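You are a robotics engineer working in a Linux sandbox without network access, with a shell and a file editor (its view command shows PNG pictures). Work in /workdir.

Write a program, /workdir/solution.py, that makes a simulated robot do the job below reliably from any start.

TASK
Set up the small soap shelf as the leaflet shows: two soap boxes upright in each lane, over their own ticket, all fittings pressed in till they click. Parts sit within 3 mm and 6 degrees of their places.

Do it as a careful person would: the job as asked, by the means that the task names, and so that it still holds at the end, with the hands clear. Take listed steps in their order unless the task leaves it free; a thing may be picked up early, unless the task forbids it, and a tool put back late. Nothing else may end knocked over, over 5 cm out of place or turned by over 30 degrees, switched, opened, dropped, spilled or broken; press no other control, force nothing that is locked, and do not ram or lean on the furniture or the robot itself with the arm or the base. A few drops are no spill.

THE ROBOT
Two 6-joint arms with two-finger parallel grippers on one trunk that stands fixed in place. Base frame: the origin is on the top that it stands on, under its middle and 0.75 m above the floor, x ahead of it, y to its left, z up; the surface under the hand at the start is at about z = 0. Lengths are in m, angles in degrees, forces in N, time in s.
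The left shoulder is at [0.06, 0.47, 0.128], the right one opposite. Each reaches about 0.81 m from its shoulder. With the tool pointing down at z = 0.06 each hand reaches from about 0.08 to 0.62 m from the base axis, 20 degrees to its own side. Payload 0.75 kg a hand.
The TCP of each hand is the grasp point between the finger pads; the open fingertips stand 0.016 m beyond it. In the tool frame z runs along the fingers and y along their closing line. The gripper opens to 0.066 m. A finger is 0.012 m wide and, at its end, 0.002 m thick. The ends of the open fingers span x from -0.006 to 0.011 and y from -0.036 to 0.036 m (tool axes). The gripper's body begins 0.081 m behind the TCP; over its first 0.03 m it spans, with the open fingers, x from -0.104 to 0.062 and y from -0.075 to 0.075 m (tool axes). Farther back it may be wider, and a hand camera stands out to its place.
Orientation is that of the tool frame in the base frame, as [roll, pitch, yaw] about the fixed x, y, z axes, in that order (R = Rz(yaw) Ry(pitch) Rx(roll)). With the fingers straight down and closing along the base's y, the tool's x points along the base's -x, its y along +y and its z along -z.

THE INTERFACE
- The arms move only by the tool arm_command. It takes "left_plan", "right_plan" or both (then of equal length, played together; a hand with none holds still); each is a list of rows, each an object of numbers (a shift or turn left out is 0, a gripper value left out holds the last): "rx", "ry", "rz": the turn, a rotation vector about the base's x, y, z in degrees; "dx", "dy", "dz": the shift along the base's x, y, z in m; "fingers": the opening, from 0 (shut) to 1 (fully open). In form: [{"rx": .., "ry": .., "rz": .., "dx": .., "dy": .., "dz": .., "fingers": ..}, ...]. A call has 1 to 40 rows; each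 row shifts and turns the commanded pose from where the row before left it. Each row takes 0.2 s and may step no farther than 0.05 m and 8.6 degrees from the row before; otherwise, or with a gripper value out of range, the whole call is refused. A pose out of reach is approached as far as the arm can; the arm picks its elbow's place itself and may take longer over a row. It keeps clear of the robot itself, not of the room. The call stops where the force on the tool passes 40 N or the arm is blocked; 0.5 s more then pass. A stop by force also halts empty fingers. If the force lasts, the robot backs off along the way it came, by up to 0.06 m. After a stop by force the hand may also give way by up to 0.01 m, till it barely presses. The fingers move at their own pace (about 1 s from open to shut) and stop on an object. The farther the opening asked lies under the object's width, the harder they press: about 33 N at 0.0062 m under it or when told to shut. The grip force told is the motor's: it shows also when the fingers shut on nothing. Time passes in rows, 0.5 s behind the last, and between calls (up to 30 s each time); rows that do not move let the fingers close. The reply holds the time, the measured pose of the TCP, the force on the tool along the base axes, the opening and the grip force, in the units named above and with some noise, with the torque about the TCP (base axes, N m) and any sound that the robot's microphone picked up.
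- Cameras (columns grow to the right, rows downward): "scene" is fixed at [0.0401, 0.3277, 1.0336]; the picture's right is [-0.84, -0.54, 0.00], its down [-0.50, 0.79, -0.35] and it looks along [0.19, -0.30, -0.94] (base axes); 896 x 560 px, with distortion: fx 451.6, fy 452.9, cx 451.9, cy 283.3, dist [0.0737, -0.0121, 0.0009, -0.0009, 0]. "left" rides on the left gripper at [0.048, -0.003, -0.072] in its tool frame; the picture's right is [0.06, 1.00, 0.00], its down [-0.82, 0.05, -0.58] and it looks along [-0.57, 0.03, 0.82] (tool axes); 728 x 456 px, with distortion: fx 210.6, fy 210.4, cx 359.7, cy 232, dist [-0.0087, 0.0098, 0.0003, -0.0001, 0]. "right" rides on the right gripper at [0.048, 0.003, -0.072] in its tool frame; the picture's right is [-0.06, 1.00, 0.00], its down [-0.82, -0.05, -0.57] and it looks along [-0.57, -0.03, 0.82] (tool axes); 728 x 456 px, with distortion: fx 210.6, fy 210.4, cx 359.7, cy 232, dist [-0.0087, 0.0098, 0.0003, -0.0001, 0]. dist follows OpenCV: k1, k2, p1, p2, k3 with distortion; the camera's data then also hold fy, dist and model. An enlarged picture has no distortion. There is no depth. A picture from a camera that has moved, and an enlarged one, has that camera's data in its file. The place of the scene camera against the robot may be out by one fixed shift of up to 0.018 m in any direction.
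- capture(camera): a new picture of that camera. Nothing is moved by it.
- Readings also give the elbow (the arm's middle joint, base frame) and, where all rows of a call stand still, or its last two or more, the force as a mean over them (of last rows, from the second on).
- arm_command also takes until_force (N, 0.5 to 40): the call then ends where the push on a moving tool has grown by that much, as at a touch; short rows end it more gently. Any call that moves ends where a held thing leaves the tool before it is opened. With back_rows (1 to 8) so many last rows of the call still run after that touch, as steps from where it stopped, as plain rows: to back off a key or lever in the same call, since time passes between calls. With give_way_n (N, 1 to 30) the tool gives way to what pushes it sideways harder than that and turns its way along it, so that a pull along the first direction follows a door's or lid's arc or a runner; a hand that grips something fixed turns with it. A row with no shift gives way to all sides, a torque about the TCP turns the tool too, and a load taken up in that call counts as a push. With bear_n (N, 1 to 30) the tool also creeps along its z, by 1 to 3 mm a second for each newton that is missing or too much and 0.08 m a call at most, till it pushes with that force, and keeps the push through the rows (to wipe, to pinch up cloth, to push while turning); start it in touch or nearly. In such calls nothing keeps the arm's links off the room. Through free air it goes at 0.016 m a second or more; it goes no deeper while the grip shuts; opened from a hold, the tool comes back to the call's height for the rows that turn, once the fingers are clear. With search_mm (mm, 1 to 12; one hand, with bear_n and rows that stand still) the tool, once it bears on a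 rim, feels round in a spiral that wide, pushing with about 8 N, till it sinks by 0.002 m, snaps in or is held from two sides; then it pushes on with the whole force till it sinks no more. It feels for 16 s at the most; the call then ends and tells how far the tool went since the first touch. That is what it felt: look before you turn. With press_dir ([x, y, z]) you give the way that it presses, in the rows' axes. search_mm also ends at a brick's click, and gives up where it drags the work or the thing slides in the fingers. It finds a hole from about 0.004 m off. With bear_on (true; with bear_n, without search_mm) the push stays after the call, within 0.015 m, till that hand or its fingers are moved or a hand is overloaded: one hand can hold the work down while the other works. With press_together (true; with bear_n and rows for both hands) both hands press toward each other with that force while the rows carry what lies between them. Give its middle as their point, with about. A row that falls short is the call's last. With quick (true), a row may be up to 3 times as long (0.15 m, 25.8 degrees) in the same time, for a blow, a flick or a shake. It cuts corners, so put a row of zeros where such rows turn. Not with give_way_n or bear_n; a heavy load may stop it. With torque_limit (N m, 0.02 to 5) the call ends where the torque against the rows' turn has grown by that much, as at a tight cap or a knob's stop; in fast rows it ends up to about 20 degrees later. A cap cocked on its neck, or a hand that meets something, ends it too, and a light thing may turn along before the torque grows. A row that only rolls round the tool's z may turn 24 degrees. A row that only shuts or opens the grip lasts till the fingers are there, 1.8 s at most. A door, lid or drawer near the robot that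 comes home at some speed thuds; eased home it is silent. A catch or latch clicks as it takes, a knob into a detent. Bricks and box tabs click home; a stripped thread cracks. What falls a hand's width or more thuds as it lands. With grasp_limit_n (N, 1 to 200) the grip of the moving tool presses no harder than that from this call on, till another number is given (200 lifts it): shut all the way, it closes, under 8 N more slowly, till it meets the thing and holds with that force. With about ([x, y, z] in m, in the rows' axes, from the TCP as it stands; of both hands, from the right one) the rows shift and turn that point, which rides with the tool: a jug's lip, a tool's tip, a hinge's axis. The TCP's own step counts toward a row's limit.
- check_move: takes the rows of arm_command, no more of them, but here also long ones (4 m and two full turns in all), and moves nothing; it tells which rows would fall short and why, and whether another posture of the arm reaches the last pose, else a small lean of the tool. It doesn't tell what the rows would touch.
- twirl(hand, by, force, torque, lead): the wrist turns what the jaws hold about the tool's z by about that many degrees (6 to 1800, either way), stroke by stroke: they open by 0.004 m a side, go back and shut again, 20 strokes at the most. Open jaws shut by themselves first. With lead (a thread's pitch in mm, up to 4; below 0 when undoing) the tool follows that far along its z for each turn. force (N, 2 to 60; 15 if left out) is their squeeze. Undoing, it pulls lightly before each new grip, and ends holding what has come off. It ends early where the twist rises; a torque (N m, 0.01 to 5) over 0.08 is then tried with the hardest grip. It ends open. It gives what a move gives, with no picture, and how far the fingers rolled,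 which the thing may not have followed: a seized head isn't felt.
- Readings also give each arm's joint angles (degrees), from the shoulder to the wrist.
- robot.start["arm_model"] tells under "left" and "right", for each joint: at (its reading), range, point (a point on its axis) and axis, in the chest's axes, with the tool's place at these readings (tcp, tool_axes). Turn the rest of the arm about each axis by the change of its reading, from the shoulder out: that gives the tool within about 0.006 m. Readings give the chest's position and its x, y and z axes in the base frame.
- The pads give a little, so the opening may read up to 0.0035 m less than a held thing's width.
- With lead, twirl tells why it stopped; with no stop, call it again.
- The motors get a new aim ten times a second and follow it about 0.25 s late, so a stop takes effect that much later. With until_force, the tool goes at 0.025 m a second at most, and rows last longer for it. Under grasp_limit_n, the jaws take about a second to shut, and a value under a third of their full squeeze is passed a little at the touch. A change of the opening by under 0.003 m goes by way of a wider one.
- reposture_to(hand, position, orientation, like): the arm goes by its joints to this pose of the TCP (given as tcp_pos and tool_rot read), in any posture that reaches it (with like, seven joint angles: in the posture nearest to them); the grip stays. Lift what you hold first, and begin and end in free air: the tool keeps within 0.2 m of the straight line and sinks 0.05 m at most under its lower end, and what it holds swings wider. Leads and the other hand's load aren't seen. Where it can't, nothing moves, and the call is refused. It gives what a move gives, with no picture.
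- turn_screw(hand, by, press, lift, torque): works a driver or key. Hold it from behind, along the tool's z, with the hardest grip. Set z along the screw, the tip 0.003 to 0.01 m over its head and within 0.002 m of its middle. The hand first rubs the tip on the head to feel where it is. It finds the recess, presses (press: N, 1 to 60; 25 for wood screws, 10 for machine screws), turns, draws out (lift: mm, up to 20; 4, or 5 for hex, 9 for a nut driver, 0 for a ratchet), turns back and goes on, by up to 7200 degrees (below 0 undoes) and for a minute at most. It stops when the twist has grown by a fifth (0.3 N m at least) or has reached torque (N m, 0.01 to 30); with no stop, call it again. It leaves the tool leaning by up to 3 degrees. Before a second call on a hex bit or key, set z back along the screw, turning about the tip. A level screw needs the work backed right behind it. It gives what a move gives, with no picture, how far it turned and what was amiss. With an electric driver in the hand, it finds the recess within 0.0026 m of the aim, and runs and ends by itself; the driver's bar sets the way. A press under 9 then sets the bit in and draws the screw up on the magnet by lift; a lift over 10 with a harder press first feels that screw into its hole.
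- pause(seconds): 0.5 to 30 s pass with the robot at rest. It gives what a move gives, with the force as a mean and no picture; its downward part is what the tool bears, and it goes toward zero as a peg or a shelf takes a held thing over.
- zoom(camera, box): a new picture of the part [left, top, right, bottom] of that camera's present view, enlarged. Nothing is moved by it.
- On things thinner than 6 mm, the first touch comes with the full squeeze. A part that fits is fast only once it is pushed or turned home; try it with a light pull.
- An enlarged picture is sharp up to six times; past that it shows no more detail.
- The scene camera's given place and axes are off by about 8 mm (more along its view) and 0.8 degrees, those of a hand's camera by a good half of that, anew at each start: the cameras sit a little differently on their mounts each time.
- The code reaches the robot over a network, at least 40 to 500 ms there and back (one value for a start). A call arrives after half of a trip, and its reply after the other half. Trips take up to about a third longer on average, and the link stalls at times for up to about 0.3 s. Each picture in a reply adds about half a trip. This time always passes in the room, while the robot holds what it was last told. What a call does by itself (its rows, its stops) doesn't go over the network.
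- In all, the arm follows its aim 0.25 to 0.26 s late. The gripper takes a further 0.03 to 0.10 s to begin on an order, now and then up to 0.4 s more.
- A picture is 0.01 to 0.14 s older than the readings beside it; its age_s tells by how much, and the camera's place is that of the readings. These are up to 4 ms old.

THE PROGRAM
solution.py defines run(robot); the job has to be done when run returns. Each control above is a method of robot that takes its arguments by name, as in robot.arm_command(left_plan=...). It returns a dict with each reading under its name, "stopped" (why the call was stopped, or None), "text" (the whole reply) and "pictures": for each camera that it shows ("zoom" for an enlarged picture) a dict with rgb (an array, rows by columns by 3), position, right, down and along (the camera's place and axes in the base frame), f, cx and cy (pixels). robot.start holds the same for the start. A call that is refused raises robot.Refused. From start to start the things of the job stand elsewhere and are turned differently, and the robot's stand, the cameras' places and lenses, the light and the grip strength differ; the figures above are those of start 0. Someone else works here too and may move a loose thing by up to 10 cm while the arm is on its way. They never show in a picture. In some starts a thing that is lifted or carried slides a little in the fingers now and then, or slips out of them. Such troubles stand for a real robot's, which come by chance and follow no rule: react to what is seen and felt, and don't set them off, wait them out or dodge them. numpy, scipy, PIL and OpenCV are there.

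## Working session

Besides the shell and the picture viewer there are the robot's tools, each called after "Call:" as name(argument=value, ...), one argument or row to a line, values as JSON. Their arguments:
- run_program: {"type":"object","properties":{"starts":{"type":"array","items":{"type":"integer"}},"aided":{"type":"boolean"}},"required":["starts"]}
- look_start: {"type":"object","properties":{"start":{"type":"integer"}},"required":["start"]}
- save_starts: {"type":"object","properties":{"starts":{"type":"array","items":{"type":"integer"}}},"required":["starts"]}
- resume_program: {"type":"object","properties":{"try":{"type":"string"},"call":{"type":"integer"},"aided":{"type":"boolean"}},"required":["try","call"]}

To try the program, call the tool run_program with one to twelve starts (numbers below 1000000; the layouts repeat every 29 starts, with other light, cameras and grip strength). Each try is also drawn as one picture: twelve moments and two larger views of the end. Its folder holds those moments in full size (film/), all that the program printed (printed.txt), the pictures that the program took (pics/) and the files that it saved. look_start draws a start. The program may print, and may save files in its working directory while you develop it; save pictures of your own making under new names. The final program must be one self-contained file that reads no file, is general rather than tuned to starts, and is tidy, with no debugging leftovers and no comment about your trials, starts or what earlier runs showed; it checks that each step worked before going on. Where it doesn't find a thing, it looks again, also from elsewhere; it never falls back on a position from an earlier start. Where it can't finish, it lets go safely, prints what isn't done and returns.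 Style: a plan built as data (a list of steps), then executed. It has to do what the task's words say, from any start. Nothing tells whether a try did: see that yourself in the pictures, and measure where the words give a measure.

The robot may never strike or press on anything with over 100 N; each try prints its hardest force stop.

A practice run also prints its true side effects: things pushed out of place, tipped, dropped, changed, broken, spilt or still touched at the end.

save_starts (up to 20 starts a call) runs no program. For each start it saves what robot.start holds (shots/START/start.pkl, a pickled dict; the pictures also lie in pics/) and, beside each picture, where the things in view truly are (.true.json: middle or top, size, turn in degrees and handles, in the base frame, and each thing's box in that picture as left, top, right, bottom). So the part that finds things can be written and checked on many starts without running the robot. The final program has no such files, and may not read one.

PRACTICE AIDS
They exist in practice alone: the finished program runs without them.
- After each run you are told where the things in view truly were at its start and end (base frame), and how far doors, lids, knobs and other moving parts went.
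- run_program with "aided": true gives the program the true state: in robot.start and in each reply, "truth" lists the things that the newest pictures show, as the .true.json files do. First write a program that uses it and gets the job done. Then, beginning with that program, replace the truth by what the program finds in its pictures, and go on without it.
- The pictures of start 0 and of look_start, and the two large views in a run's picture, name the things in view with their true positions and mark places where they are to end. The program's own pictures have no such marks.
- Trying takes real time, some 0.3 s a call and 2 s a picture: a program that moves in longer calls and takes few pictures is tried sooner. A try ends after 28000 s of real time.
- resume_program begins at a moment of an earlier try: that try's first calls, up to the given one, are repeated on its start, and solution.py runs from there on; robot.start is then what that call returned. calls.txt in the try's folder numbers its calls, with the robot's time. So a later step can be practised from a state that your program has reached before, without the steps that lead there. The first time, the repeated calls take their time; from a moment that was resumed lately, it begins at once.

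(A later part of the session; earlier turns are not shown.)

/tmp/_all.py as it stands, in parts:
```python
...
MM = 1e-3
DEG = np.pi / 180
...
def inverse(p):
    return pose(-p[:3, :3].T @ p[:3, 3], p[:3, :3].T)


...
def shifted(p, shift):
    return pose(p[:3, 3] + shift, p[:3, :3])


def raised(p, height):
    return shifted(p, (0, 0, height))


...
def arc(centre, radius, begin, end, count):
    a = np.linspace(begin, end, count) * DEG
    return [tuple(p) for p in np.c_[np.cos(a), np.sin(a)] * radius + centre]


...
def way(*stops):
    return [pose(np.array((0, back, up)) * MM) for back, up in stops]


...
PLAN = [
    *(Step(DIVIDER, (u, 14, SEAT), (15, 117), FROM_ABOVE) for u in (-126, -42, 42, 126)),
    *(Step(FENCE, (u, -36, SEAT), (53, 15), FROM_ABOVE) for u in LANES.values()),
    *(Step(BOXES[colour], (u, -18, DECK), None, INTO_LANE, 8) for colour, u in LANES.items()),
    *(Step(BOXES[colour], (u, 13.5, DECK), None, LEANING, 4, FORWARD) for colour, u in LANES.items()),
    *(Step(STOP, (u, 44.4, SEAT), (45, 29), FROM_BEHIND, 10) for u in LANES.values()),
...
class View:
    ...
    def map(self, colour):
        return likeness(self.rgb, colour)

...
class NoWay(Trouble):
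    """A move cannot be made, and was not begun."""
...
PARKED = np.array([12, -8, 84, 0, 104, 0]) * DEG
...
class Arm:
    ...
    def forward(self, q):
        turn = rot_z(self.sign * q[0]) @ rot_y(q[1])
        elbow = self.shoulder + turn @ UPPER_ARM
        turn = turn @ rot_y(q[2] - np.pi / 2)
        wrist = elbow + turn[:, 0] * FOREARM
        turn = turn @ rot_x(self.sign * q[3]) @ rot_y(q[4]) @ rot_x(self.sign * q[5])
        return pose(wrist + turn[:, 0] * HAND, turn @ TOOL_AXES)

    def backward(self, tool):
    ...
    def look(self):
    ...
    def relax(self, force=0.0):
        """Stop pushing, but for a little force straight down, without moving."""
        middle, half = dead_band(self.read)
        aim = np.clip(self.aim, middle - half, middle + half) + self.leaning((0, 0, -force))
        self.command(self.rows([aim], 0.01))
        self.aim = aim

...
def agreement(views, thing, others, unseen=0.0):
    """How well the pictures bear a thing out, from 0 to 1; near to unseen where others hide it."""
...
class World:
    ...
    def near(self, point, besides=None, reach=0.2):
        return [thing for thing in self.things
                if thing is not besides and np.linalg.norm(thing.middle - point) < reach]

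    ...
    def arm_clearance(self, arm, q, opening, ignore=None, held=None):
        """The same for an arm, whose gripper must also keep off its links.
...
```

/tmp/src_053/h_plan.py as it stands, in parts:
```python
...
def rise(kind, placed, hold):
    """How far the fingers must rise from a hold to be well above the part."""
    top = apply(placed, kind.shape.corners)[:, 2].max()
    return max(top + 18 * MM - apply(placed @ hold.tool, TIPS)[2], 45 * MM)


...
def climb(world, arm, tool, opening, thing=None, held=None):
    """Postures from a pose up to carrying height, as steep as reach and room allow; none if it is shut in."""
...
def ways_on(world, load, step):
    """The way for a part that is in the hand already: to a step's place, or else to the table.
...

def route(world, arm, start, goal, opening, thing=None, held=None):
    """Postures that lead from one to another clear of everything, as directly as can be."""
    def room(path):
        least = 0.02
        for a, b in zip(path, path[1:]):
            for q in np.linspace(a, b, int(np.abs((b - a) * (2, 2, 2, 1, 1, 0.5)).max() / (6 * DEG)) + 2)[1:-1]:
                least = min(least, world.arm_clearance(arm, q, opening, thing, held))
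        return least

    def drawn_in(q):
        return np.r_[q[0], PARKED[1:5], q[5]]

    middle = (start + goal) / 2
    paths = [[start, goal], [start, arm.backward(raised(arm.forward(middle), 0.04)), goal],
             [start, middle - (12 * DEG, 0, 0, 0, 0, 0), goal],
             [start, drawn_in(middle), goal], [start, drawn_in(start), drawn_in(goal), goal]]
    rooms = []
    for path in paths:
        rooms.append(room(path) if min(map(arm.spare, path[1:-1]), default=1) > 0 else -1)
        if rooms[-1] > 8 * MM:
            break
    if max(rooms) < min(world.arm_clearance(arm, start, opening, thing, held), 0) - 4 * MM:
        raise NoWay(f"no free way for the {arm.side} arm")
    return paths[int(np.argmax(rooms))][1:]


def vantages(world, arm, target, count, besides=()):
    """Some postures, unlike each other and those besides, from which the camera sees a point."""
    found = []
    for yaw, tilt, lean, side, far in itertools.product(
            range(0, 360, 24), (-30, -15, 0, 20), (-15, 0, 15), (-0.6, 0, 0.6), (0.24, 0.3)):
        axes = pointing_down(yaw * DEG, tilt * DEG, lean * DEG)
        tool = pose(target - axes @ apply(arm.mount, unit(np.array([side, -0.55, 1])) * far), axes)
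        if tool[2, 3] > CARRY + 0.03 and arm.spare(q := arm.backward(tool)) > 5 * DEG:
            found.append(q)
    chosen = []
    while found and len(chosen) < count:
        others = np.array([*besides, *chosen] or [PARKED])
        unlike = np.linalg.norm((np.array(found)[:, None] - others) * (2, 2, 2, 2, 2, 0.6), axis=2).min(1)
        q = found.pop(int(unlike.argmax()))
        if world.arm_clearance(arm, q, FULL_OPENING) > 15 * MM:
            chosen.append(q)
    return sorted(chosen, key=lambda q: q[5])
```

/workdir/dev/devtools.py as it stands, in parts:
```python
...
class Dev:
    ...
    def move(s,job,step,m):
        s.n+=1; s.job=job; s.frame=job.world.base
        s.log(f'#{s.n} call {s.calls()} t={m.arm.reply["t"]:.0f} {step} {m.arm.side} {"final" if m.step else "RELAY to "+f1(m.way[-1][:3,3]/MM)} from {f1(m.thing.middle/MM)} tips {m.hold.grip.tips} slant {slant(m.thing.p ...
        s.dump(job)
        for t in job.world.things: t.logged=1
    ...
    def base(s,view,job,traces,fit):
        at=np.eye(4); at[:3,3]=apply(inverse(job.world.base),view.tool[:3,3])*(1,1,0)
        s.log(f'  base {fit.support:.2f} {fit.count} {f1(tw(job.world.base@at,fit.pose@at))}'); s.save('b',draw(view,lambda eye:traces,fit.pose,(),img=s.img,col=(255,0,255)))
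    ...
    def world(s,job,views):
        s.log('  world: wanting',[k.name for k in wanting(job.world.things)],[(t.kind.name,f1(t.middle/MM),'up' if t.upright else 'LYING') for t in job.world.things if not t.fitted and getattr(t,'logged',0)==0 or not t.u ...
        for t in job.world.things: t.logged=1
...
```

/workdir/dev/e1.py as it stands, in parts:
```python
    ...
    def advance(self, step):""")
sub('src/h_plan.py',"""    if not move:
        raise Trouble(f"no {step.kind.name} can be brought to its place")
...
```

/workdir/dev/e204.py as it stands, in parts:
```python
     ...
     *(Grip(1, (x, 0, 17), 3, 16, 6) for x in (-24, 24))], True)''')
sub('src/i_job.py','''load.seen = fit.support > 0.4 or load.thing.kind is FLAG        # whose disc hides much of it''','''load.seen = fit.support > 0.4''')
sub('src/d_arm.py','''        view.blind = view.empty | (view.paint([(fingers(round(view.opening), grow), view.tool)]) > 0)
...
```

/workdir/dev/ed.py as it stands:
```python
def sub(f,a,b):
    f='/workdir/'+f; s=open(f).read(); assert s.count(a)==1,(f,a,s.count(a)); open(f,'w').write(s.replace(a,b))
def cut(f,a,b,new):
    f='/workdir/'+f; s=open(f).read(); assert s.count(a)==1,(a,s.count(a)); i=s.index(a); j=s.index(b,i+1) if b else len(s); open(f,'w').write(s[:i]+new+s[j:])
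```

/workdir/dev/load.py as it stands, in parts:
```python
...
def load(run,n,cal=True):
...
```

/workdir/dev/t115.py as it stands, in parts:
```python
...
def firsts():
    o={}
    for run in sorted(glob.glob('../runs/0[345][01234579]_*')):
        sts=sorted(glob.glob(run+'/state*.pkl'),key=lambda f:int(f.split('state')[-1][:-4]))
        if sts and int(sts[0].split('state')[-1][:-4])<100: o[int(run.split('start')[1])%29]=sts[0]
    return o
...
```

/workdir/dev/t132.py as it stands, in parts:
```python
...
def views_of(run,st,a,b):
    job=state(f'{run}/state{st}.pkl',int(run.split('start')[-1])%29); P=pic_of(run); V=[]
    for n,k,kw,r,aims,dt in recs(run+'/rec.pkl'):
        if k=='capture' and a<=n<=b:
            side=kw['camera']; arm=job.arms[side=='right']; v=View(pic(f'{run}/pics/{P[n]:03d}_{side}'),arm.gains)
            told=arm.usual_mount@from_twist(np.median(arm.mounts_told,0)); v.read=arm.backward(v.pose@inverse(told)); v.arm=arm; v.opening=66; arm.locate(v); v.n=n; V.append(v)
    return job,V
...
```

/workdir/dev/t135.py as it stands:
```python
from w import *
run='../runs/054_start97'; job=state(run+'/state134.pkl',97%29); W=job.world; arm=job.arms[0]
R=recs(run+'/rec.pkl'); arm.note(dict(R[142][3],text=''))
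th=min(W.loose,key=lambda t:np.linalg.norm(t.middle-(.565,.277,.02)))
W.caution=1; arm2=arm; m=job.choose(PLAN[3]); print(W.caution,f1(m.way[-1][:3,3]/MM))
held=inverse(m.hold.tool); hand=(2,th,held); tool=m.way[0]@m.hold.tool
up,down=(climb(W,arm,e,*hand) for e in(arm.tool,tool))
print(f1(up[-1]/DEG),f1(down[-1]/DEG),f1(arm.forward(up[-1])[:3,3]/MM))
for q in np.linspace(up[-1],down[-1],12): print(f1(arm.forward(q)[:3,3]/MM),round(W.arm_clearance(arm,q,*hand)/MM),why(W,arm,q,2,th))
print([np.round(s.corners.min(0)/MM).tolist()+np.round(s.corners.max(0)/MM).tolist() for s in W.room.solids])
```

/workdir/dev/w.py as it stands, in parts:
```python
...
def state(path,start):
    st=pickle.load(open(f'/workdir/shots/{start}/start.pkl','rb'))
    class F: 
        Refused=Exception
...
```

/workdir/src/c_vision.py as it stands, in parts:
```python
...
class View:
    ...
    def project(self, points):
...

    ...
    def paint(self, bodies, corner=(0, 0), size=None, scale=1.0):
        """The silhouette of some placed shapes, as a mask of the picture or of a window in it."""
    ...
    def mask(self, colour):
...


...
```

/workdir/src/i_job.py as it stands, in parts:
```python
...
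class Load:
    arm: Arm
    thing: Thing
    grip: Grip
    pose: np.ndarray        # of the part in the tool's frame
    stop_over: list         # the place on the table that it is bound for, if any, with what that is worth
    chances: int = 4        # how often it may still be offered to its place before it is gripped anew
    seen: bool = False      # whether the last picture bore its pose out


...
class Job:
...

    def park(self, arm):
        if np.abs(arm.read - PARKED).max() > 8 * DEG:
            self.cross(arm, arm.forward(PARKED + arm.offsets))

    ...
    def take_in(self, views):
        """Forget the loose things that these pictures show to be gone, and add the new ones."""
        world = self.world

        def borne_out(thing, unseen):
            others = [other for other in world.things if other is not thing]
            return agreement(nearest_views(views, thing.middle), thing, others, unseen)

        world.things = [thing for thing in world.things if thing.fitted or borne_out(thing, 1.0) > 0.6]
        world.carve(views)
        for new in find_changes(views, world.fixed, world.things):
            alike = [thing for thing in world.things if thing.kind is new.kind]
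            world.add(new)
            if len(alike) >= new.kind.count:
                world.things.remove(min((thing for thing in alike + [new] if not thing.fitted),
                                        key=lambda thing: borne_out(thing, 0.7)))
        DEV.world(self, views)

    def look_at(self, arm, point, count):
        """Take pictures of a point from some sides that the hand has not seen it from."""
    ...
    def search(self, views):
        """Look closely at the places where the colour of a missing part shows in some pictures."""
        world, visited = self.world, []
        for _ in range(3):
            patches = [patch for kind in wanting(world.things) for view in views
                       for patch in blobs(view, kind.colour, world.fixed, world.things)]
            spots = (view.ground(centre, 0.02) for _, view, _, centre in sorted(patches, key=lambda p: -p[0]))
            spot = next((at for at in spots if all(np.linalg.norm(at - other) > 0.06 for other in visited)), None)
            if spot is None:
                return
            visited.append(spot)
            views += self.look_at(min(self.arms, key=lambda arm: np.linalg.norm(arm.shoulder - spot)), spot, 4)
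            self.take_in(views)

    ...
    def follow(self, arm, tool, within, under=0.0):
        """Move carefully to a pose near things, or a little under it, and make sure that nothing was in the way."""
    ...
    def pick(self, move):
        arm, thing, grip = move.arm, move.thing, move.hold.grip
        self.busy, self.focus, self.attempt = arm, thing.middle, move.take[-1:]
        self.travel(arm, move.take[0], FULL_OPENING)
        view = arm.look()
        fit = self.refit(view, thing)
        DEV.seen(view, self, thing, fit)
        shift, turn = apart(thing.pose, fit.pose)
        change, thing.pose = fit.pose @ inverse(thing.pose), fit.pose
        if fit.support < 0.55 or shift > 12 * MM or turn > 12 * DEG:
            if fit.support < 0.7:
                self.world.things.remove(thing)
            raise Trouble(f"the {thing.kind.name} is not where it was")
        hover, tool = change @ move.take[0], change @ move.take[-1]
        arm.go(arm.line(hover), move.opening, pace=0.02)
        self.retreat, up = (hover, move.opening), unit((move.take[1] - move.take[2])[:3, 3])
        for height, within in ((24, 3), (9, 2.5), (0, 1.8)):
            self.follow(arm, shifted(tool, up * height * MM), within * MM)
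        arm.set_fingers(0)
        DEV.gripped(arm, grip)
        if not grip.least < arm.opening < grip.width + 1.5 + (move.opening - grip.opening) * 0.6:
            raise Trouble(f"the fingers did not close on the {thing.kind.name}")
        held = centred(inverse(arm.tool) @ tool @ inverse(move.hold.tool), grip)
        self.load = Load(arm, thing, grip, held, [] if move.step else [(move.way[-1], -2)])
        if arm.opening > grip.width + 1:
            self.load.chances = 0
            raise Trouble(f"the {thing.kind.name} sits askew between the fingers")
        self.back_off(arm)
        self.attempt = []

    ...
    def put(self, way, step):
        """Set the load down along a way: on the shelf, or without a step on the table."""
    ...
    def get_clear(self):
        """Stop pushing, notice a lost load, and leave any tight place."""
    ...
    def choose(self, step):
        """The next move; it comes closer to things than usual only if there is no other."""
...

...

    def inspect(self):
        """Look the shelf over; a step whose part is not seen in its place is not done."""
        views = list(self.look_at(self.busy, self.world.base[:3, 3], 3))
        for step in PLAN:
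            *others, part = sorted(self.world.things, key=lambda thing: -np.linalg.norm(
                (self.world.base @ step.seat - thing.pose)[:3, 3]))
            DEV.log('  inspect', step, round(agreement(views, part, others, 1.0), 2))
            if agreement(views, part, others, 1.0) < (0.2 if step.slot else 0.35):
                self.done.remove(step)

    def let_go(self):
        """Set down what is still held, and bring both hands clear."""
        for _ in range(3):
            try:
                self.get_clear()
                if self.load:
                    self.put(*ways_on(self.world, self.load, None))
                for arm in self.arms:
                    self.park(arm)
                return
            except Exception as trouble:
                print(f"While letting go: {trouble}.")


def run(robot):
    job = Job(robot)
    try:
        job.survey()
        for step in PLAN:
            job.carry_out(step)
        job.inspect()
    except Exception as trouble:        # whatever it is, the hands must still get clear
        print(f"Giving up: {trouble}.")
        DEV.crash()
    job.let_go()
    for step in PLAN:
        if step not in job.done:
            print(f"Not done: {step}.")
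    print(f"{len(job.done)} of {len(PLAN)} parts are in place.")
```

```bash
cd /workdir/dev; cat t115.py; cat t125.py; grep -n "inspect" ../runs/054_start41/log.txt ../runs/054_start74/log.txt | cut -c1-140; grep -h "inspect" ../runs/05[134]_*/log.txt | awk '{v=$NF; k=$3" "$4; if (v<0.5) print k, v}' | sort | head -60
```

```text
from w import *
from multiprocessing import Pool
GROW=float(sys.argv[1]) if len(sys.argv)>1 and __name__=='__main__' else 0
def firsts():
    o={}
    for run in sorted(glob.glob('../runs/0[345][01234579]_*')):
        sts=sorted(glob.glob(run+'/state*.pkl'),key=lambda f:int(f.split('state')[-1][:-4]))
        if sts and int(sts[0].split('state')[-1][:-4])<100: o[int(run.split('start')[1])%29]=sts[0]
    return o
def sim(a):
    lay,st=a; t0=time.time(); job=state(st,lay); W=job.world; R=[s.corners/MM for s in W.room.solids]
    L=R[-1]; back=R[-3][:,0].min(); left=R[-2][:,1].min(); near,right=(R[0][:,0].max(),R[1][:,1].max()) if len(R)>3 else (-30,-600)
    W.room=room(near,right,back-GROW,left-GROW,L[:,0].min()-GROW,(L[:,1].min()-GROW,L[:,1].max()+GROW)); notes=[]
    if wanting(W.things): notes.append('WANT '+str([k.name for k in wanting(W.things)]))
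    for i,step in enumerate(PLAN):
        for n in range(8):
            try: m=job.choose(step)
            except Trouble as t:
                c=[x for x in W.loose if x.kind is step.kind]; notes.append(f'FAIL {step.kind.name} {[f1(x.middle/MM) for x in c]}')
                if c: c[0].pose=W.base@step.seat; c[0].fitted=True
                break
            if W.caution<1 or not m.step: notes.append(f'{m.thing.kind.name.split()[-1]}{"" if m.step else " relay"}'+(f' c{W.caution} {f1(m.thing.middle[:2]/MM)} {m.hold.grip.tips}' if W.caution<1 else ''))
            m.thing.pose=W.base@step.seat if m.step else m.way[-1]
            if m.step: m.thing.fitted=True; break
        else: notes.append('LOOP '+step.kind.name)
    return f'layout {lay} {st[8:]} {time.time()-t0:.0f}s: '+'; '.join(notes)
if __name__=='__main__':
    F=firsts(); J=[(l,F[l]) for l in (map(int,sys.argv[2:]) if sys.argv[2:] else sorted(F))]
    with Pool(2) as p:
        for r in p.imap(sim,J): print(r,flush=True)
from w import *
from multiprocessing import Pool
def moves():
    o=[]
    for run in sorted(glob.glob('../runs/04[379]_*')+glob.glob('../runs/05[13]_*')):
        for m in re.finditer(r'#(\d+) call (\d+) t=\d+ (the .* on the base) \w+ .*from \[(.*?)\]',open(run+'/log.txt').read()):
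            if int(m.group(1))>4: o.append((run,int(m.group(2)),np.array(m.group(4).split(),float)*MM))
    return o
def make(seed,M=[]):
    if not M: M+=moves()
    rng=np.random.default_rng(seed); run,n,at=M[rng.integers(len(M))]
    job=state(f'{run}/state{n}.pkl',int(run.split('start')[1])%29); W=job.world
    thing=min(W.loose,key=lambda t:np.linalg.norm(t.middle-at)); p0=thing.pose; step=[s for s in PLAN if s not in job.done][0]
    if thing.kind is not step.kind: return
    for _ in range(200):
        a=rng.uniform(0,2*np.pi); thing.pose=shifted(p0,np.r_[np.cos(a),np.sin(a),0]*rng.uniform(.05,.1))
        if min(gap(thing.body,b,.1) for b in W.fixed+[t.body for t in W.things if t is not thing])>12*MM and thing.kind.shape.nearest(apply(inverse(thing.pose),W.clutter),.1)>8*MM: return job,thing,step,f'{seed} {run[8:]} {n}'
def sim(seed):
    r=make(seed)
    if not r: return
    job,thing,step,tag=r; W=job.world; t0=time.time(); notes=[]; at=thing.middle
    later=[s for s in PLAN if s not in job.done]; later=later[:max(i for i,s in enumerate(later) if s.kind is thing.kind)+1]
    if len(later)>3: later=later[:1]
    for step in later:
        for n in range(6):
            try: m=job.choose(step)
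            except Trouble: notes.append('FAIL'); break
            if W.caution<1: notes.append(f'c{W.caution}')
            if m.thing.kind is not step.kind: notes.append('room')
            m.thing.pose=W.base@step.seat if m.step else m.way[-1]
            if m.step: m.thing.fitted=True; break
        else: notes.append('LOOP')
        if thing.fitted or 'FAIL' in notes: break
    return f'{tag} {thing.kind.name} {f1(at/MM)} {time.time()-t0:.0f}s '+' '.join(notes)
if __name__=='__main__':
    with Pool(2) as p:
        for r in p.imap_unordered(sim,range(int(sys.argv[1]),int(sys.argv[2]))):
            if r: print(r,flush=True)
../runs/054_start41/log.txt:544:  inspect the divider at -126, 14 mm on the base 0.88
../runs/054_start41/log.txt:545:  inspect the divider at -42, 14 mm on the base 0.84
../runs/054_start41/log.txt:546:  inspect the divider at 42, 14 mm on the base 0.79
../runs/054_start41/log.txt:547:  inspect the divider at 126, 14 mm on the base 0.68
../runs/054_start41/log.txt:548:  inspect the front fence at -84, -36 mm on the base 0.98
../runs/054_start41/log.txt:549:  inspect the front fence at 0, -36 mm on the base 0.95
../runs/054_start41/log.txt:550:  inspect the front fence at 84, -36 mm on the base 1.0
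../runs/054_start41/log.txt:551:  inspect the lavender box at -84, -18 mm on the base 0.93
../runs/054_start41/log.txt:552:  inspect the olive box at 0, -18 mm on the base 0.99
../runs/054_start41/log.txt:553:  inspect the orange box at 84, -18 mm on the base 0.98
../runs/054_start41/log.txt:554:  inspect the lavender box at -84, 13.5 mm on the base 0.91
../runs/054_start41/log.txt:555:  inspect the olive box at 0, 13.5 mm on the base 1.0
../runs/054_start41/log.txt:556:  inspect the orange box at 84, 13.5 mm on the base 0.33
../runs/054_start41/log.txt:557:  inspect the back stop at -84, 44.4 mm on the base 0.99
../runs/054_start41/log.txt:558:  inspect the back stop at 0, 44.4 mm on the base 0.99
../runs/054_start41/log.txt:559:  inspect the back stop at 84, 44.4 mm on the base 0.97
../runs/054_start41/log.txt:560:  inspect the lavender ticket at -84, -64.7 mm on the base 0.96
../runs/054_start41/log.txt:561:  inspect the olive ticket at 0, -64.7 mm on the base 0.79
../runs/054_start41/log.txt:562:  inspect the orange ticket at 84, -64.7 mm on the base 0.9
../runs/054_start41/log.txt:563:  inspect the flag at 134.5, -64.7 mm on the base 0.87
../runs/054_start74/log.txt:442:  inspect the divider at -126, 14 mm on the base 0.19
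../runs/054_start74/log.txt:443:  inspect the divider at -42, 14 mm on the base 0.9
../runs/054_start74/log.txt:444:  inspect the divider at 42, 14 mm on the base 0.9
../runs/054_start74/log.txt:445:  inspect the divider at 126, 14 mm on the base 0.79
../runs/054_start74/log.txt:446:  inspect the front fence at -84, -36 mm on the base 0.96
../runs/054_start74/log.txt:447:  inspect the front fence at 0, -36 mm on the base 0.94
../runs/054_start74/log.txt:448:  inspect the front fence at 84, -36 mm on the base 0.96
../runs/054_start74/log.txt:449:  inspect the lavender box at -84, -18 mm on the base 0.94
../runs/054_start74/log.txt:450:  inspect the olive box at 0, -18 mm on the base 0.98
../runs/054_start74/log.txt:451:  inspect the orange box at 84, -18 mm on the base 1.0
../runs/054_start74/log.txt:452:  inspect the lavender box at -84, 13.5 mm on the base 0.97
../runs/054_start74/log.txt:453:  inspect the olive box at 0, 13.5 mm on the base 0.92
../runs/054_start74/log.txt:454:  inspect the orange box at 84, 13.5 mm on the base 0.99
../runs/054_start74/log.txt:455:  inspect the back stop at -84, 44.4 mm on the base 0.98
../runs/054_start74/log.txt:456:  inspect the back stop at 0, 44.4 mm on the base 0.99
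../runs/054_start74/log.txt:457:  inspect the back stop at 84, 44.4 mm on the base 0.99
../runs/054_start74/log.txt:458:  inspect the lavender ticket at -84, -64.7 mm on the base 0.97
../runs/054_start74/log.txt:459:  inspect the olive ticket at 0, -64.7 mm on the base 0.83
../runs/054_start74/log.txt:460:  inspect the orange ticket at 84, -64.7 mm on the base 0.9
../runs/054_start74/log.txt:461:  inspect the flag at 134.5, -64.7 mm on the base 0.84
divider at 0.19
divider at 0.47
orange box 0.33
```

```bash
cd /workdir/dev; cat > t136.py <<'E'
from t132 import *
rows=[]
for run,k in(('../runs/054_start41',12),('../runs/054_start74',0)):
    st=max(int(s.split('state')[-1][:-4]) for s in glob.glob(run+'/state*.pkl')); job,V=views_of(run,st,st,9999); W=job.world; V=V[-3:]; ims=[]
    step=PLAN[k]; *others,part=sorted(W.things,key=lambda t:-np.linalg.norm((W.base@step.seat-t.pose)[:3,3]))
    for v in V:
        p=np.int32(v.project(part.middle)); print(run,v.n,agreement([v],part,others,1.),p)
        im=np.uint8(np.clip(v.rgb,0,255)).copy(); m=im.copy(); m[v.mask(part.kind.colour)]=(255,0,0); m[v.mask('table')]=(0,255,0)
        c,_=cv2.findContours(v.paint([part.body]),0,1); cv2.drawContours(m,c,-1,(0,0,255),1)
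        P=lambda x:cv2.resize(np.pad(x,((60,60),(60,60),(0,0)))[p[1]:p[1]+120,p[0]:p[0]+120],(270,270))
        ims+=[P(im),P(m)]
    rows.append(np.hstack(ims))
cv2.imwrite('/tmp/sheet.png',np.vstack(rows)[:,:,::-1])
E
python3 t136.py
```

```text
../runs/054_start41 723 1.0 [334   3]
../runs/054_start41 725 0.32650164711142793 [478  12]
../runs/054_start41 727 1.0 [465 185]
../runs/054_start74 599 0.8287295976559274 [255  19]
../runs/054_start74 601 0.785170403136837 [299 226]
../runs/054_start74 603 0.1470665936855731 [243 -49]Traceback (most recent call last):
  File "/workdir/dev/t136.py", line 11, in <module>
    ims+=[P(im),P(m)]
          ~^^^^
  File "/workdir/dev/t136.py", line 10, in <lambda>
    P=lambda x:cv2.resize(np.pad(x,((60,60),(60,60),(0,0)))[p[1]:p[1]+120,p[0]:p[0]+120],(270,270))
               ~~~~~~~~~~^^^^^^^^^^^^^^^^^^^^^^^^^^^^^^^^^^^^^^^^^^^^^^^^^^^^^^^^^^^^^^^^^^^^^^^^^^
cv2.error: OpenCV(4.12.0) /io/opencv/modules/imgproc/src/resize.cpp:4208: error: (-215:Assertion failed) !ssize.empty() in function 'resize'
```

View /tmp/sheet.png

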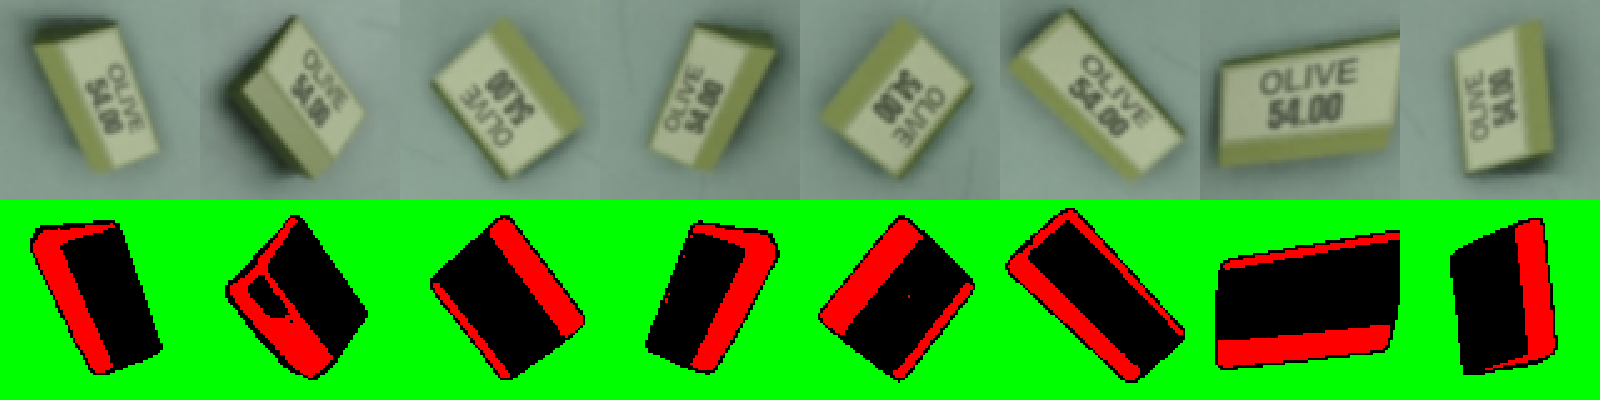

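```bash
cd /workdir/dev; python3 - <<'E'
s=open('t136.py').read()
s=s.replace("P=lambda x:cv2.resize(np.pad(x,((60,60),(60,60),(0,0)))[p[1]:p[1]+120,p[0]:p[0]+120],(270,270))\n        ims+=[P(im),P(m)]","cv2.drawContours(im,c,-1,(0,0,255),1); ims+=[cv2.resize(im,(546,342))]")
open('t136.py','w').write(s)
E
python3 t136.py
```

```text
../runs/054_start41 723 1.0 [334   3]
../runs/054_start41 725 0.32650164711142793 [478  12]
../runs/054_start41 727 1.0 [465 185]
../runs/054_start74 599 0.8287295976559274 [255  19]
../runs/054_start74 601 0.785170403136837 [299 226]
../runs/054_start74 603 0.1470665936855731 [243 -49]
```

View /tmp/sheet.png

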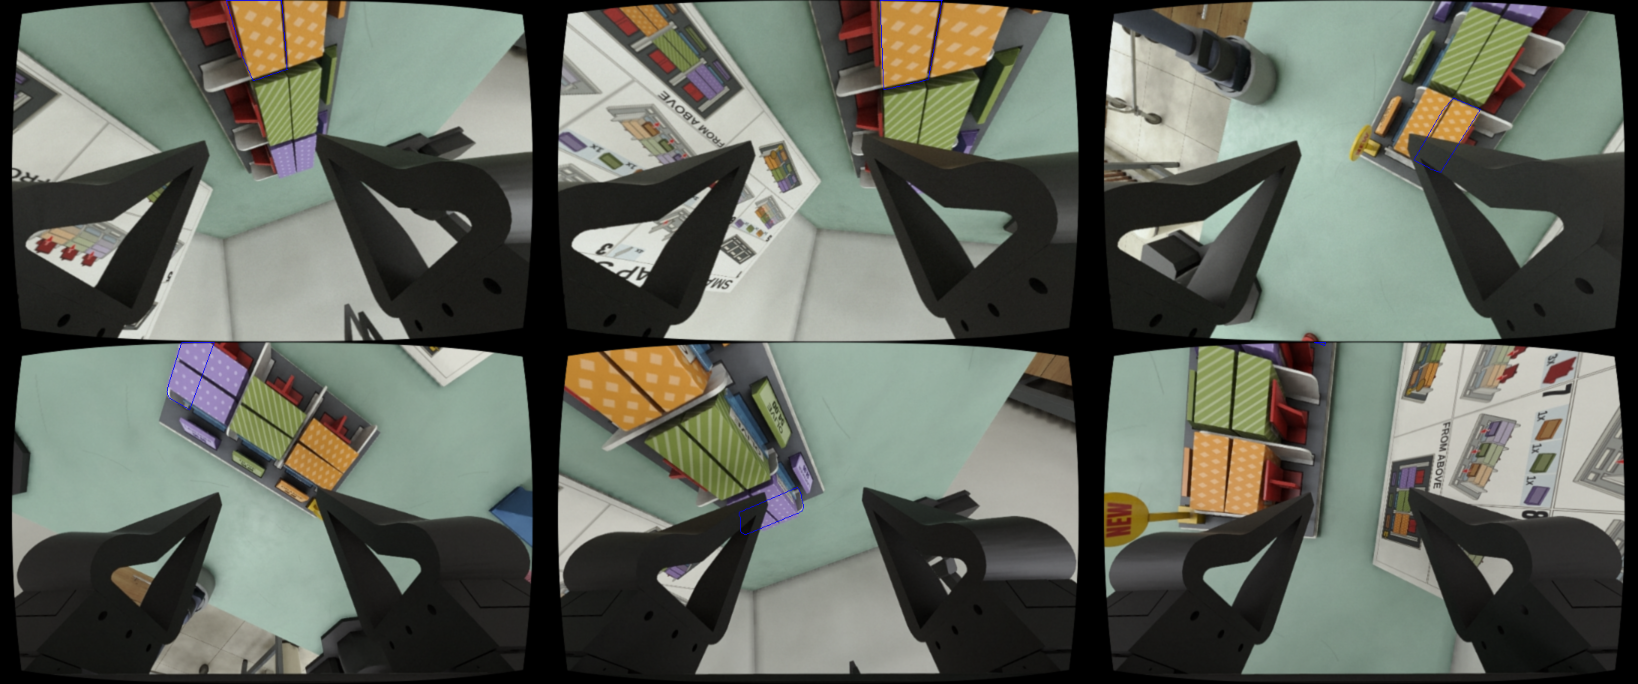

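```bash
cd /workdir/dev; cat > e_tmp.py <<'E'
from ed import *
cut('src/h_plan.py','def route(','def vantages(','''def route(world, arm, start, goal, opening, thing=None, held=None):
    """Postures that lead from one to another clear of everything, as directly as can be."""
    def room(path, floor):
        least = 0.02 if min(map(arm.spare, path[1:-1]), default=1) > 0 else -1
        for a, b in zip(path, path[1:]):
            for q in np.linspace(a, b, int(np.abs((b - a) * (2, 2, 2, 1, 1, 0.5)).max() / (6 * DEG)) + 2)[1:]:
                if least > floor and not np.array_equal(q, goal):
                    least = min(least, world.arm_clearance(arm, q, opening, thing, held))
        return least

    def drawn_in(q):
        return np.r_[q[0], PARKED[1:5], q[5]]

    def beside(q):
        return [arm.backward(shifted(arm.forward(q), (x, y, 0.01)))
                for far in (0.05, 0.1) for x, y in arc((0, 0), far, 0, 315, 8)]

    middle = (start + goal) / 2
    usual = [[], [arm.backward(raised(arm.forward(middle), 0.04))], [middle - (12 * DEG, 0, 0, 0, 0, 0)],
             [drawn_in(middle)], [drawn_in(start), drawn_in(goal)]]
    detours = [*([q] for q in beside(start) + beside(goal)), *itertools.product(beside(start), beside(goal))]
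    needed = min(*(world.arm_clearance(arm, end, opening, thing, held) for end in (start, goal)), 0)
    best, most = None, needed - 4 * MM
    for choice, plenty in ((usual, 8 * MM), (detours, needed)):
        for stops in choice:
            if most <= plenty and (free := room([start, *stops, goal], most)) > most:
                best, most = [*stops, goal], free
    if best is None:
        raise NoWay(f"no free way for the {arm.side} arm")
    return best


''')
cut('src/i_job.py','    def inspect(self):','def run(robot):','''    def inspect(self):
        """Look the shelf over; a step is not done if its part does not show in its place on a second look."""
        views = list(self.look_at(self.busy, self.world.base[:3, 3], 3))
        for step in PLAN:
            *others, part = sorted(self.world.things, key=lambda thing: -np.linalg.norm(
                (self.world.base @ step.seat - thing.pose)[:3, 3]))
            DEV.log('  inspect', step, round(agreement(views, part, others, 1.0), 2))
            if agreement(views, part, others, 1.0) < 0.5:
                closer = list(self.look_at(self.nearest_arm(part.middle), part.middle, 3))
                DEV.log('  inspect again', step, round(agreement(closer, part, others, 1.0), 2))
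                if agreement(closer, part, others, 1.0) < 0.35:
                    self.done.remove(step)

    def let_go(self):
        """Set down what is still held, if need be where it came from, and bring both hands clear."""
        for first in (True, False, False):
            try:
                self.get_clear()
                if self.load:
                    self.put(ways_on(self.world, self.load, None)[0] if first else self.load.way_back, None)
                for arm in self.arms:
                    self.park(arm)
                return
            except Exception as trouble:
                print(f"While letting go: {trouble}.")


''')
sub('src/i_job.py','''    stop_over: list         # the place''','''    way_back: list          # its poses on the way down to where it was taken from
    stop_over: list         # the place''')
sub('src/i_job.py','''        self.load = Load(arm, thing, grip, held, [] if move.step else [(move.way[-1], -2)])''','''        self.load = Load(arm, thing, grip, held, [stop @ inverse(move.hold.tool) for stop in (hover, *downs)],
                         [] if move.step else [(move.way[-1], -2)])''')
sub('src/i_job.py','''        for height, within in ((24, 3), (9, 2.5), (0, 1.8)):
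            self.follow(arm, shifted(tool, up * height * MM), within * MM)
''','''        downs = [shifted(tool, up * height * MM) for height in (24, 9, 0)]
        for stop, within in zip(downs, (3, 2.5, 1.8)):
            self.follow(arm, stop, within * MM)
''')
sub('src/i_job.py','''            views += self.look_at(min(self.arms, key=lambda arm: np.linalg.norm(arm.shoulder - spot)), spot, 4)''','''            views += self.look_at(self.nearest_arm(spot), spot, 4)''')
sub('src/i_job.py','''    def park(self, arm):''','''    def nearest_arm(self, point):
        return min(self.arms, key=lambda arm: np.linalg.norm(arm.shoulder - point))

    def park(self, arm):''')
sub('src/i_job.py','''        except Trouble:
            if not (step and step.slot and arm.clicked):    # a fitting that has clicked is home all the same
''','''        except Trouble:
            arm.relax()
            if not (step and step.slot and arm.clicked):    # a fitting that has clicked is home all the same
''')
E
python3 e_tmp.py; sed -i 's/Load(None,Thing(K,np.eye(4)),g,d\[.pose.\],\[\])/Load(None,Thing(K,np.eye(4)),g,d["pose"],[],[])/' t82.py
cat >> t135.py <<'E'
t0=time.time(); p=route(W,arm,up[-1],down[-1],*hand); print([f1(arm.forward(q)[:3,3]/MM) for q in p],time.time()-t0)
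E
python3 t135.py | tail -1
cat > t137.py <<'E'
from t115 import *
import core
def sim(a):
    lay,st=a; t0=time.time(); job=state(st,lay); W=job.world; notes=[]; at={a:PARKED for a in job.arms}; mx=0
    def cross(arm,a,b,hand,tag):
        nonlocal mx
        up,down=(climb(W,arm,e,*hand) for e in(a,b))
        if not(up and down): notes.append('NOCLIMB '+tag); return
        t=time.time()
        try:
            p=[up[-1]]+route(W,arm,up[-1],down[-1],*hand)
            c=min(W.arm_clearance(arm,q,*hand) for x,y in zip(p,p[1:]) for q in np.linspace(x,y,int(np.abs(y-x).max()/DEG/2)+2))
            if c<-1*MM: notes.append(f'{tag} {c/MM:.0f}mm')
        except NoWay: notes.append('NOWAY '+tag)
        mx=max(mx,time.time()-t)
    last=None
    for i,step in enumerate(PLAN):
        for n in range(8):
            try: m=job.choose(step)
            except Trouble as t: notes.append('FAIL'); break
            k=m.thing.kind.name.split()[-1]; P=m.arm.forward(PARKED)
            if last and last[0] is not m.arm: cross(last[0],last[1],last[0].forward(PARKED),(66,),k+' park')
            cross(m.arm,last[1] if last and last[0] is m.arm else P,m.take[0],(66,),k+' go')
            cross(m.arm,m.take[0],m.way[0]@m.hold.tool,(round(m.hold.grip.width),m.thing,inverse(m.hold.tool)),k+' carry')
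            m.thing.pose=W.base@step.seat if m.step else m.way[-1]
            last=(m.arm,raised(m.way[-1]@m.hold.tool,max(.05,rise(m.thing.kind,m.thing.pose,m.hold))))
            if m.step: m.thing.fitted=True; break
    return f'layout {lay} {st[8:]} {time.time()-t0:.0f}s route {mx:.1f}s: '+'; '.join(notes)
if __name__=='__main__':
    F=firsts(); J=[(l,F[l]) for l in sorted(F)]
    with Pool(2) as p:
        for r in p.imap(sim,J): print(r,flush=True)
E
(time python3 t137.py) > /tmp/t137.txt 2>&1 &
cat ../runs/054_start77/printed.txt; grep "^#\|TROUBLE\|world" ../runs/054_start77/log.txt | cut -c1-200
```

```text
['[560.8 333.3 163.8]', '[135.6 -62.6 153.6]'] 0.26547789573669434
At the olive box at 0, -18 mm on the base: the olive box is not where it was.
At the back stop at 84, 44.4 mm on the base: the back stop is not where it was.
20 of 20 parts are in place.
cpu 685
#1 call 81 t=165 the divider at -126, 14 mm on the base left final from [174.4 132.6 23.0] tips (0, 0, 18) slant 5/5
#2 call 99 t=267 the divider at -42, 14 mm on the base left final from [385.9 399.6 23.0] tips (0, 0, 18) slant 0/0
#3 call 118 t=304 the divider at 42, 14 mm on the base left final from [379.2 261.8 23.0] tips (0, 0, 18) slant 30/30
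#4 call 138 t=348 the divider at 126, 14 mm on the base left RELAY to [140.0 60.0 0.0] from [641.1 361.3 23.0] tips (0, 0, 18) slant 10/10
#5 call 155 t=235 the divider at 126, 14 mm on the base right final from [140.0 60.0 23.0] tips (0, 0, 18) slant 0/0
#6 call 174 t=395 the front fence at -84, -36 mm on the base left final from [509.4 515.5 13.5] tips (0, 0, 11) slant 0/0
#7 call 193 t=470 the front fence at 0, -36 mm on the base left final from [459.7 372.2 13.5] tips (0, 0, 11) slant 5/5
#8 call 209 t=506 the front fence at 84, -36 mm on the base left final from [316.0 402.3 13.5] tips (0, 0, 11) slant 20/20
#9 call 226 t=542 the lavender box at -84, -18 mm on the base left final from [189.3 -115.2 25.9] tips (0, 0, 30) slant 20/20
#10 call 250 t=437 the olive box at 0, -18 mm on the base right final from [386.0 -330.4 25.9] tips (0, 0, 30) slant 10/10
  TROUBLE at call 253: the olive box is not where it was; open 65.9 tips [383.9 -330.9 74.3]
  world: wanting [] [('olive box', '[432.2 -415.3 25.9]', 'up'), ('back stop', '[416.6 -529.2 28.0]', 'up')]
#11 call 264 t=628 the olive box at 0, -18 mm on the base right final from [325.4 -217.8 25.9] tips (0, 0, 30) slant 5/5
#12 call 299 t=693 the orange box at 84, -18 mm on the base right final from [466.2 -226.2 25.9] tips (0, 0, 30) slant 0/0
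#13 call 321 t=734 the lavender box at -84, 13.5 mm on the base right RELAY to [140.0 60.0 0.0] from [621.5 -315.0 25.9] tips (0, 0, 30) slant 5/5
#14 call 338 t=597 the lavender box at -84, 13.5 mm on the base left final from [140.0 60.0 25.9] tips (0, 0, 38) slant 5/13
#15 call 368 t=781 the olive box at 0, 13.5 mm on the base right final from [432.2 -415.3 25.9] tips (0, 0, 38) slant 20/23
#16 call 416 t=913 the orange box at 84, 13.5 mm on the base right final from [201.7 -221.0 25.9] tips (0, 0, 38) slant 5/13
#17 call 451 t=836 the back stop at -84, 44.4 mm on the base left final from [236.4 492.5 28.0] tips (0, 7.5, 29) slant 5/5
#18 call 469 t=1014 the back stop at 0, 44.4 mm on the base left RELAY to [180.0 180.0 0.0] from [570.0 299.1 28.0] tips (0, 7.5, 29) slant 20/20
#19 call 485 t=1053 the back stop at 0, 44.4 mm on the base left final from [180.0 180.0 28.0] tips (0, 9, 37) slant 15/15
#20 call 503 t=981 the back stop at 84, 44.4 mm on the base right RELAY to [420.0 -300.0 0.0] from [416.6 -529.2 28.0] tips (0, 0, 26) slant 40/40
  TROUBLE at call 506: the back stop is not where it was; open 65.7 tips [418.3 -530.3 83.0]
  world: wanting ['back stop'] []
  world: wanting ['back stop'] []
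  world: wanting ['back stop'] []
  world: wanting ['back stop'] []
  world: wanting ['back stop'] []
  world: wanting ['back stop'] []
  world: wanting ['back stop'] []
  world: wanting ['back stop'] []
  world: wanting [] [('back stop', '[498.3 288.4 28.0]', 'up')]
#21 call 630 t=1587 the back stop at 84, 44.4 mm on the base left RELAY to [140.0 60.0 0.0] from [498.3 288.4 28.0] tips (0, 7.5, 29) slant 0/0
#22 call 646 t=1640 the back stop at 84, 44.4 mm on the base right final from [140.0 60.0 28.0] tips (0, 7.5, 29) slant 0/0
#23 call 664 t=1705 the lavender ticket at -84, -64.7 mm on the base left final from [173.5 -45.4 15.5] tips (0, 1, 12) slant 0/0
#24 call 684 t=1744 the olive ticket at 0, -64.7 mm on the base right RELAY to [180.0 -20.0 0.0] from [545.4 -319.8 15.5] tips (-15, 0, 5) slant 0/0
#25 call 703 t=1804 the olive ticket at 0, -64.7 mm on the base left final from [180.0 -20.0 15.5] tips (0, 1, 12) slant 0/0
#26 call 724 t=1842 the orange ticket at 84, -64.7 mm on the base right final from [494.5 -40.5 15.5] tips (0, 1, 12) slant 15/15
#27 call 746 t=1923 the flag at 134.5, -64.7 mm on the base right final from [549.7 -375.9 51.9] tips (0, 0, 24) slant 5/5
```

```bash
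cd /workdir/dev; cat > e_tmp.py <<'E'
from ed import *
sub('src/i_job.py','''            if len(alike) >= new.kind.count:
                world.things.remove(min((thing for thing in alike + [new] if not thing.fitted),
                                        key=lambda thing: borne_out(thing, 0.7)))''','''            if len(alike) >= new.kind.count:        # one too many: it has come from near by, or is none
                rivals = [thing for thing in world.near(new.middle, reach=0.15)
                          if thing.kind is new.kind and not thing.fitted]
                world.things.remove(min(rivals, key=lambda thing: borne_out(thing, 0.7)))''')
E
python3 e_tmp.py; cd ../runs/054_start77; python3 -c "
import cv2,numpy as np
cv2.imwrite('/tmp/sheet.png',cv2.imread('v20a.jpg'))"; cd ..; grep -h -B7 -A3 "askew" 054_start*/log.txt | cut -c1-170
```

```text
  check 0.80
#18 call 454 t=817 the olive box at 0, 13.5 mm on the base right final from [408.4 -451.8 25.9] tips (0, 0, 38) slant 15/19
  seen 0.78 144 [-0.8 -1.1 -0.2 0.2 0.1 0.1]
    at [-0.1 0.3 1.3] [0.3 0.2 -0.0] F [0.6 0.7 1.3] f
    at [-0.8 -0.8 0.5] [-0.0 -0.1 -0.2] F [0.6 1.3 1.3] f
    at [-0.4 0.2 0.3] [-0.0 -0.1 0.1] F [1.1 0.5 1.7] f
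  gripped 34.4 of 30 F 32.9
  TROUBLE at call 462: the olive box sits askew between the fingers; open 34.4 tips [407.9 -453.4 37.5]
  held 0.50 63 [0.0 0.0 -4.3 0.5 -0.1 -0.7] open 31.4
    at [1.2 0.4 -0.0] [0.1 -0.1 -0.1] F [-0.6 1.2 0.8] f
    at [-0.4 -0.3 -0.6] [-0.1 0.1 0.4] F [-0.2 1.3 1.1] f
--
  check 0.76
#15 call 375 t=698 the orange box at 84, 13.5 mm on the base right final from [579.9 -275.8 25.9] tips (0, 0, 38) slant 0/12
  seen 0.85 149 [-0.2 -0.6 -0.2 -0.0 -0.1 2.0]
    at [-0.2 -0.1 1.0] [-0.1 -0.1 -0.0] F [-0.5 1.8 2.2] f
    at [0.1 0.9 -0.3] [-0.1 -0.2 -0.0] F [0.2 2.4 1.7] f
    at [-0.2 0.3 0.1] [-0.2 -0.1 -0.1] F [-0.2 1.8 1.6] f
  gripped 32.8 of 30 F 33.2
  TROUBLE at call 382: the orange box sits askew between the fingers; open 32.8 tips [580.3 -273.5 36.1]
  held 0.85 102 [-0.6 0.5 -4.4 1.2 0.7 -0.2] open 30.4
    at [1.9 0.3 -0.9] [0.0 0.2 0.1] F [-0.2 0.3 2.3] f
    at [-0.5 -0.4 0.0] [0.1 -0.2 0.0] F [-0.5 0.6 2.0] f
--
  check 0.69
#13 call 330 t=702 the olive box at 0, 13.5 mm on the base right final from [504.3 -409.9 25.9] tips (0, 0, 38) slant 5/13
  seen 0.81 128 [-1.0 -1.4 0.1 -1.3 -0.4 0.0]
    at [-1.4 -0.7 -0.7] [0.0 0.1 0.1] F [-0.4 1.1 2.0] f
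    at [-0.8 1.0 -0.0] [0.0 0.1 0.1] F [-0.7 0.8 1.7] f
    at [-0.1 -0.5 -0.2] [0.0 0.1 0.2] F [-0.5 0.7 2.4] f
  gripped 33.2 of 30 F 32.9
  TROUBLE at call 337: the olive box sits askew between the fingers; open 33.2 tips [502.5 -410.5 37.1]
  held 0.66 80 [0.0 -0.2 -1.8 0.4 0.4 -0.3] open 31.9
    at [0.0 -0.6 -0.8] [-0.2 0.0 0.1] F [0.3 0.5 0.9] f
    at [-0.4 0.1 0.1] [-0.1 0.1 0.1] F [0.4 1.1 1.1] f
--
  check 0.88
#12 call 310 t=620 the lavender box at -84, 13.5 mm on the base right RELAY to [140.0 20.0 0.0] from [509.6 -371.1 25.9] tips (0, 0, 38) slant 5/5
  seen 0.66 105 [-1.0 0.4 -0.2 0.1 0.1 -0.9]
    at [-0.4 -1.0 -0.0] [-0.3 0.0 0.2] F [-0.2 0.6 1.0] f
    at [-0.9 1.4 0.8] [0.1 0.1 -0.2] F [-0.8 1.1 3.0] f
    at [-0.4 -0.4 0.1] [-0.0 0.2 -0.2] F [-0.6 1.8 1.6] f
  gripped 34.1 of 30 F 25.9
  TROUBLE at call 317: the lavender box sits askew between the fingers; open 34.1 tips [508.4 -370.4 37.3]
  held 0.69 75 [0.7 0.0 -3.0 0.1 0.2 -1.7] open 31.4
    at [0.5 -0.1 -0.6] [0.0 0.2 -0.2] F [-2.2 -0.4 1.7] f
    at [0.8 1.0 -0.5] [0.0 0.1 -0.2] F [-2.1 0.7 1.3] f
```

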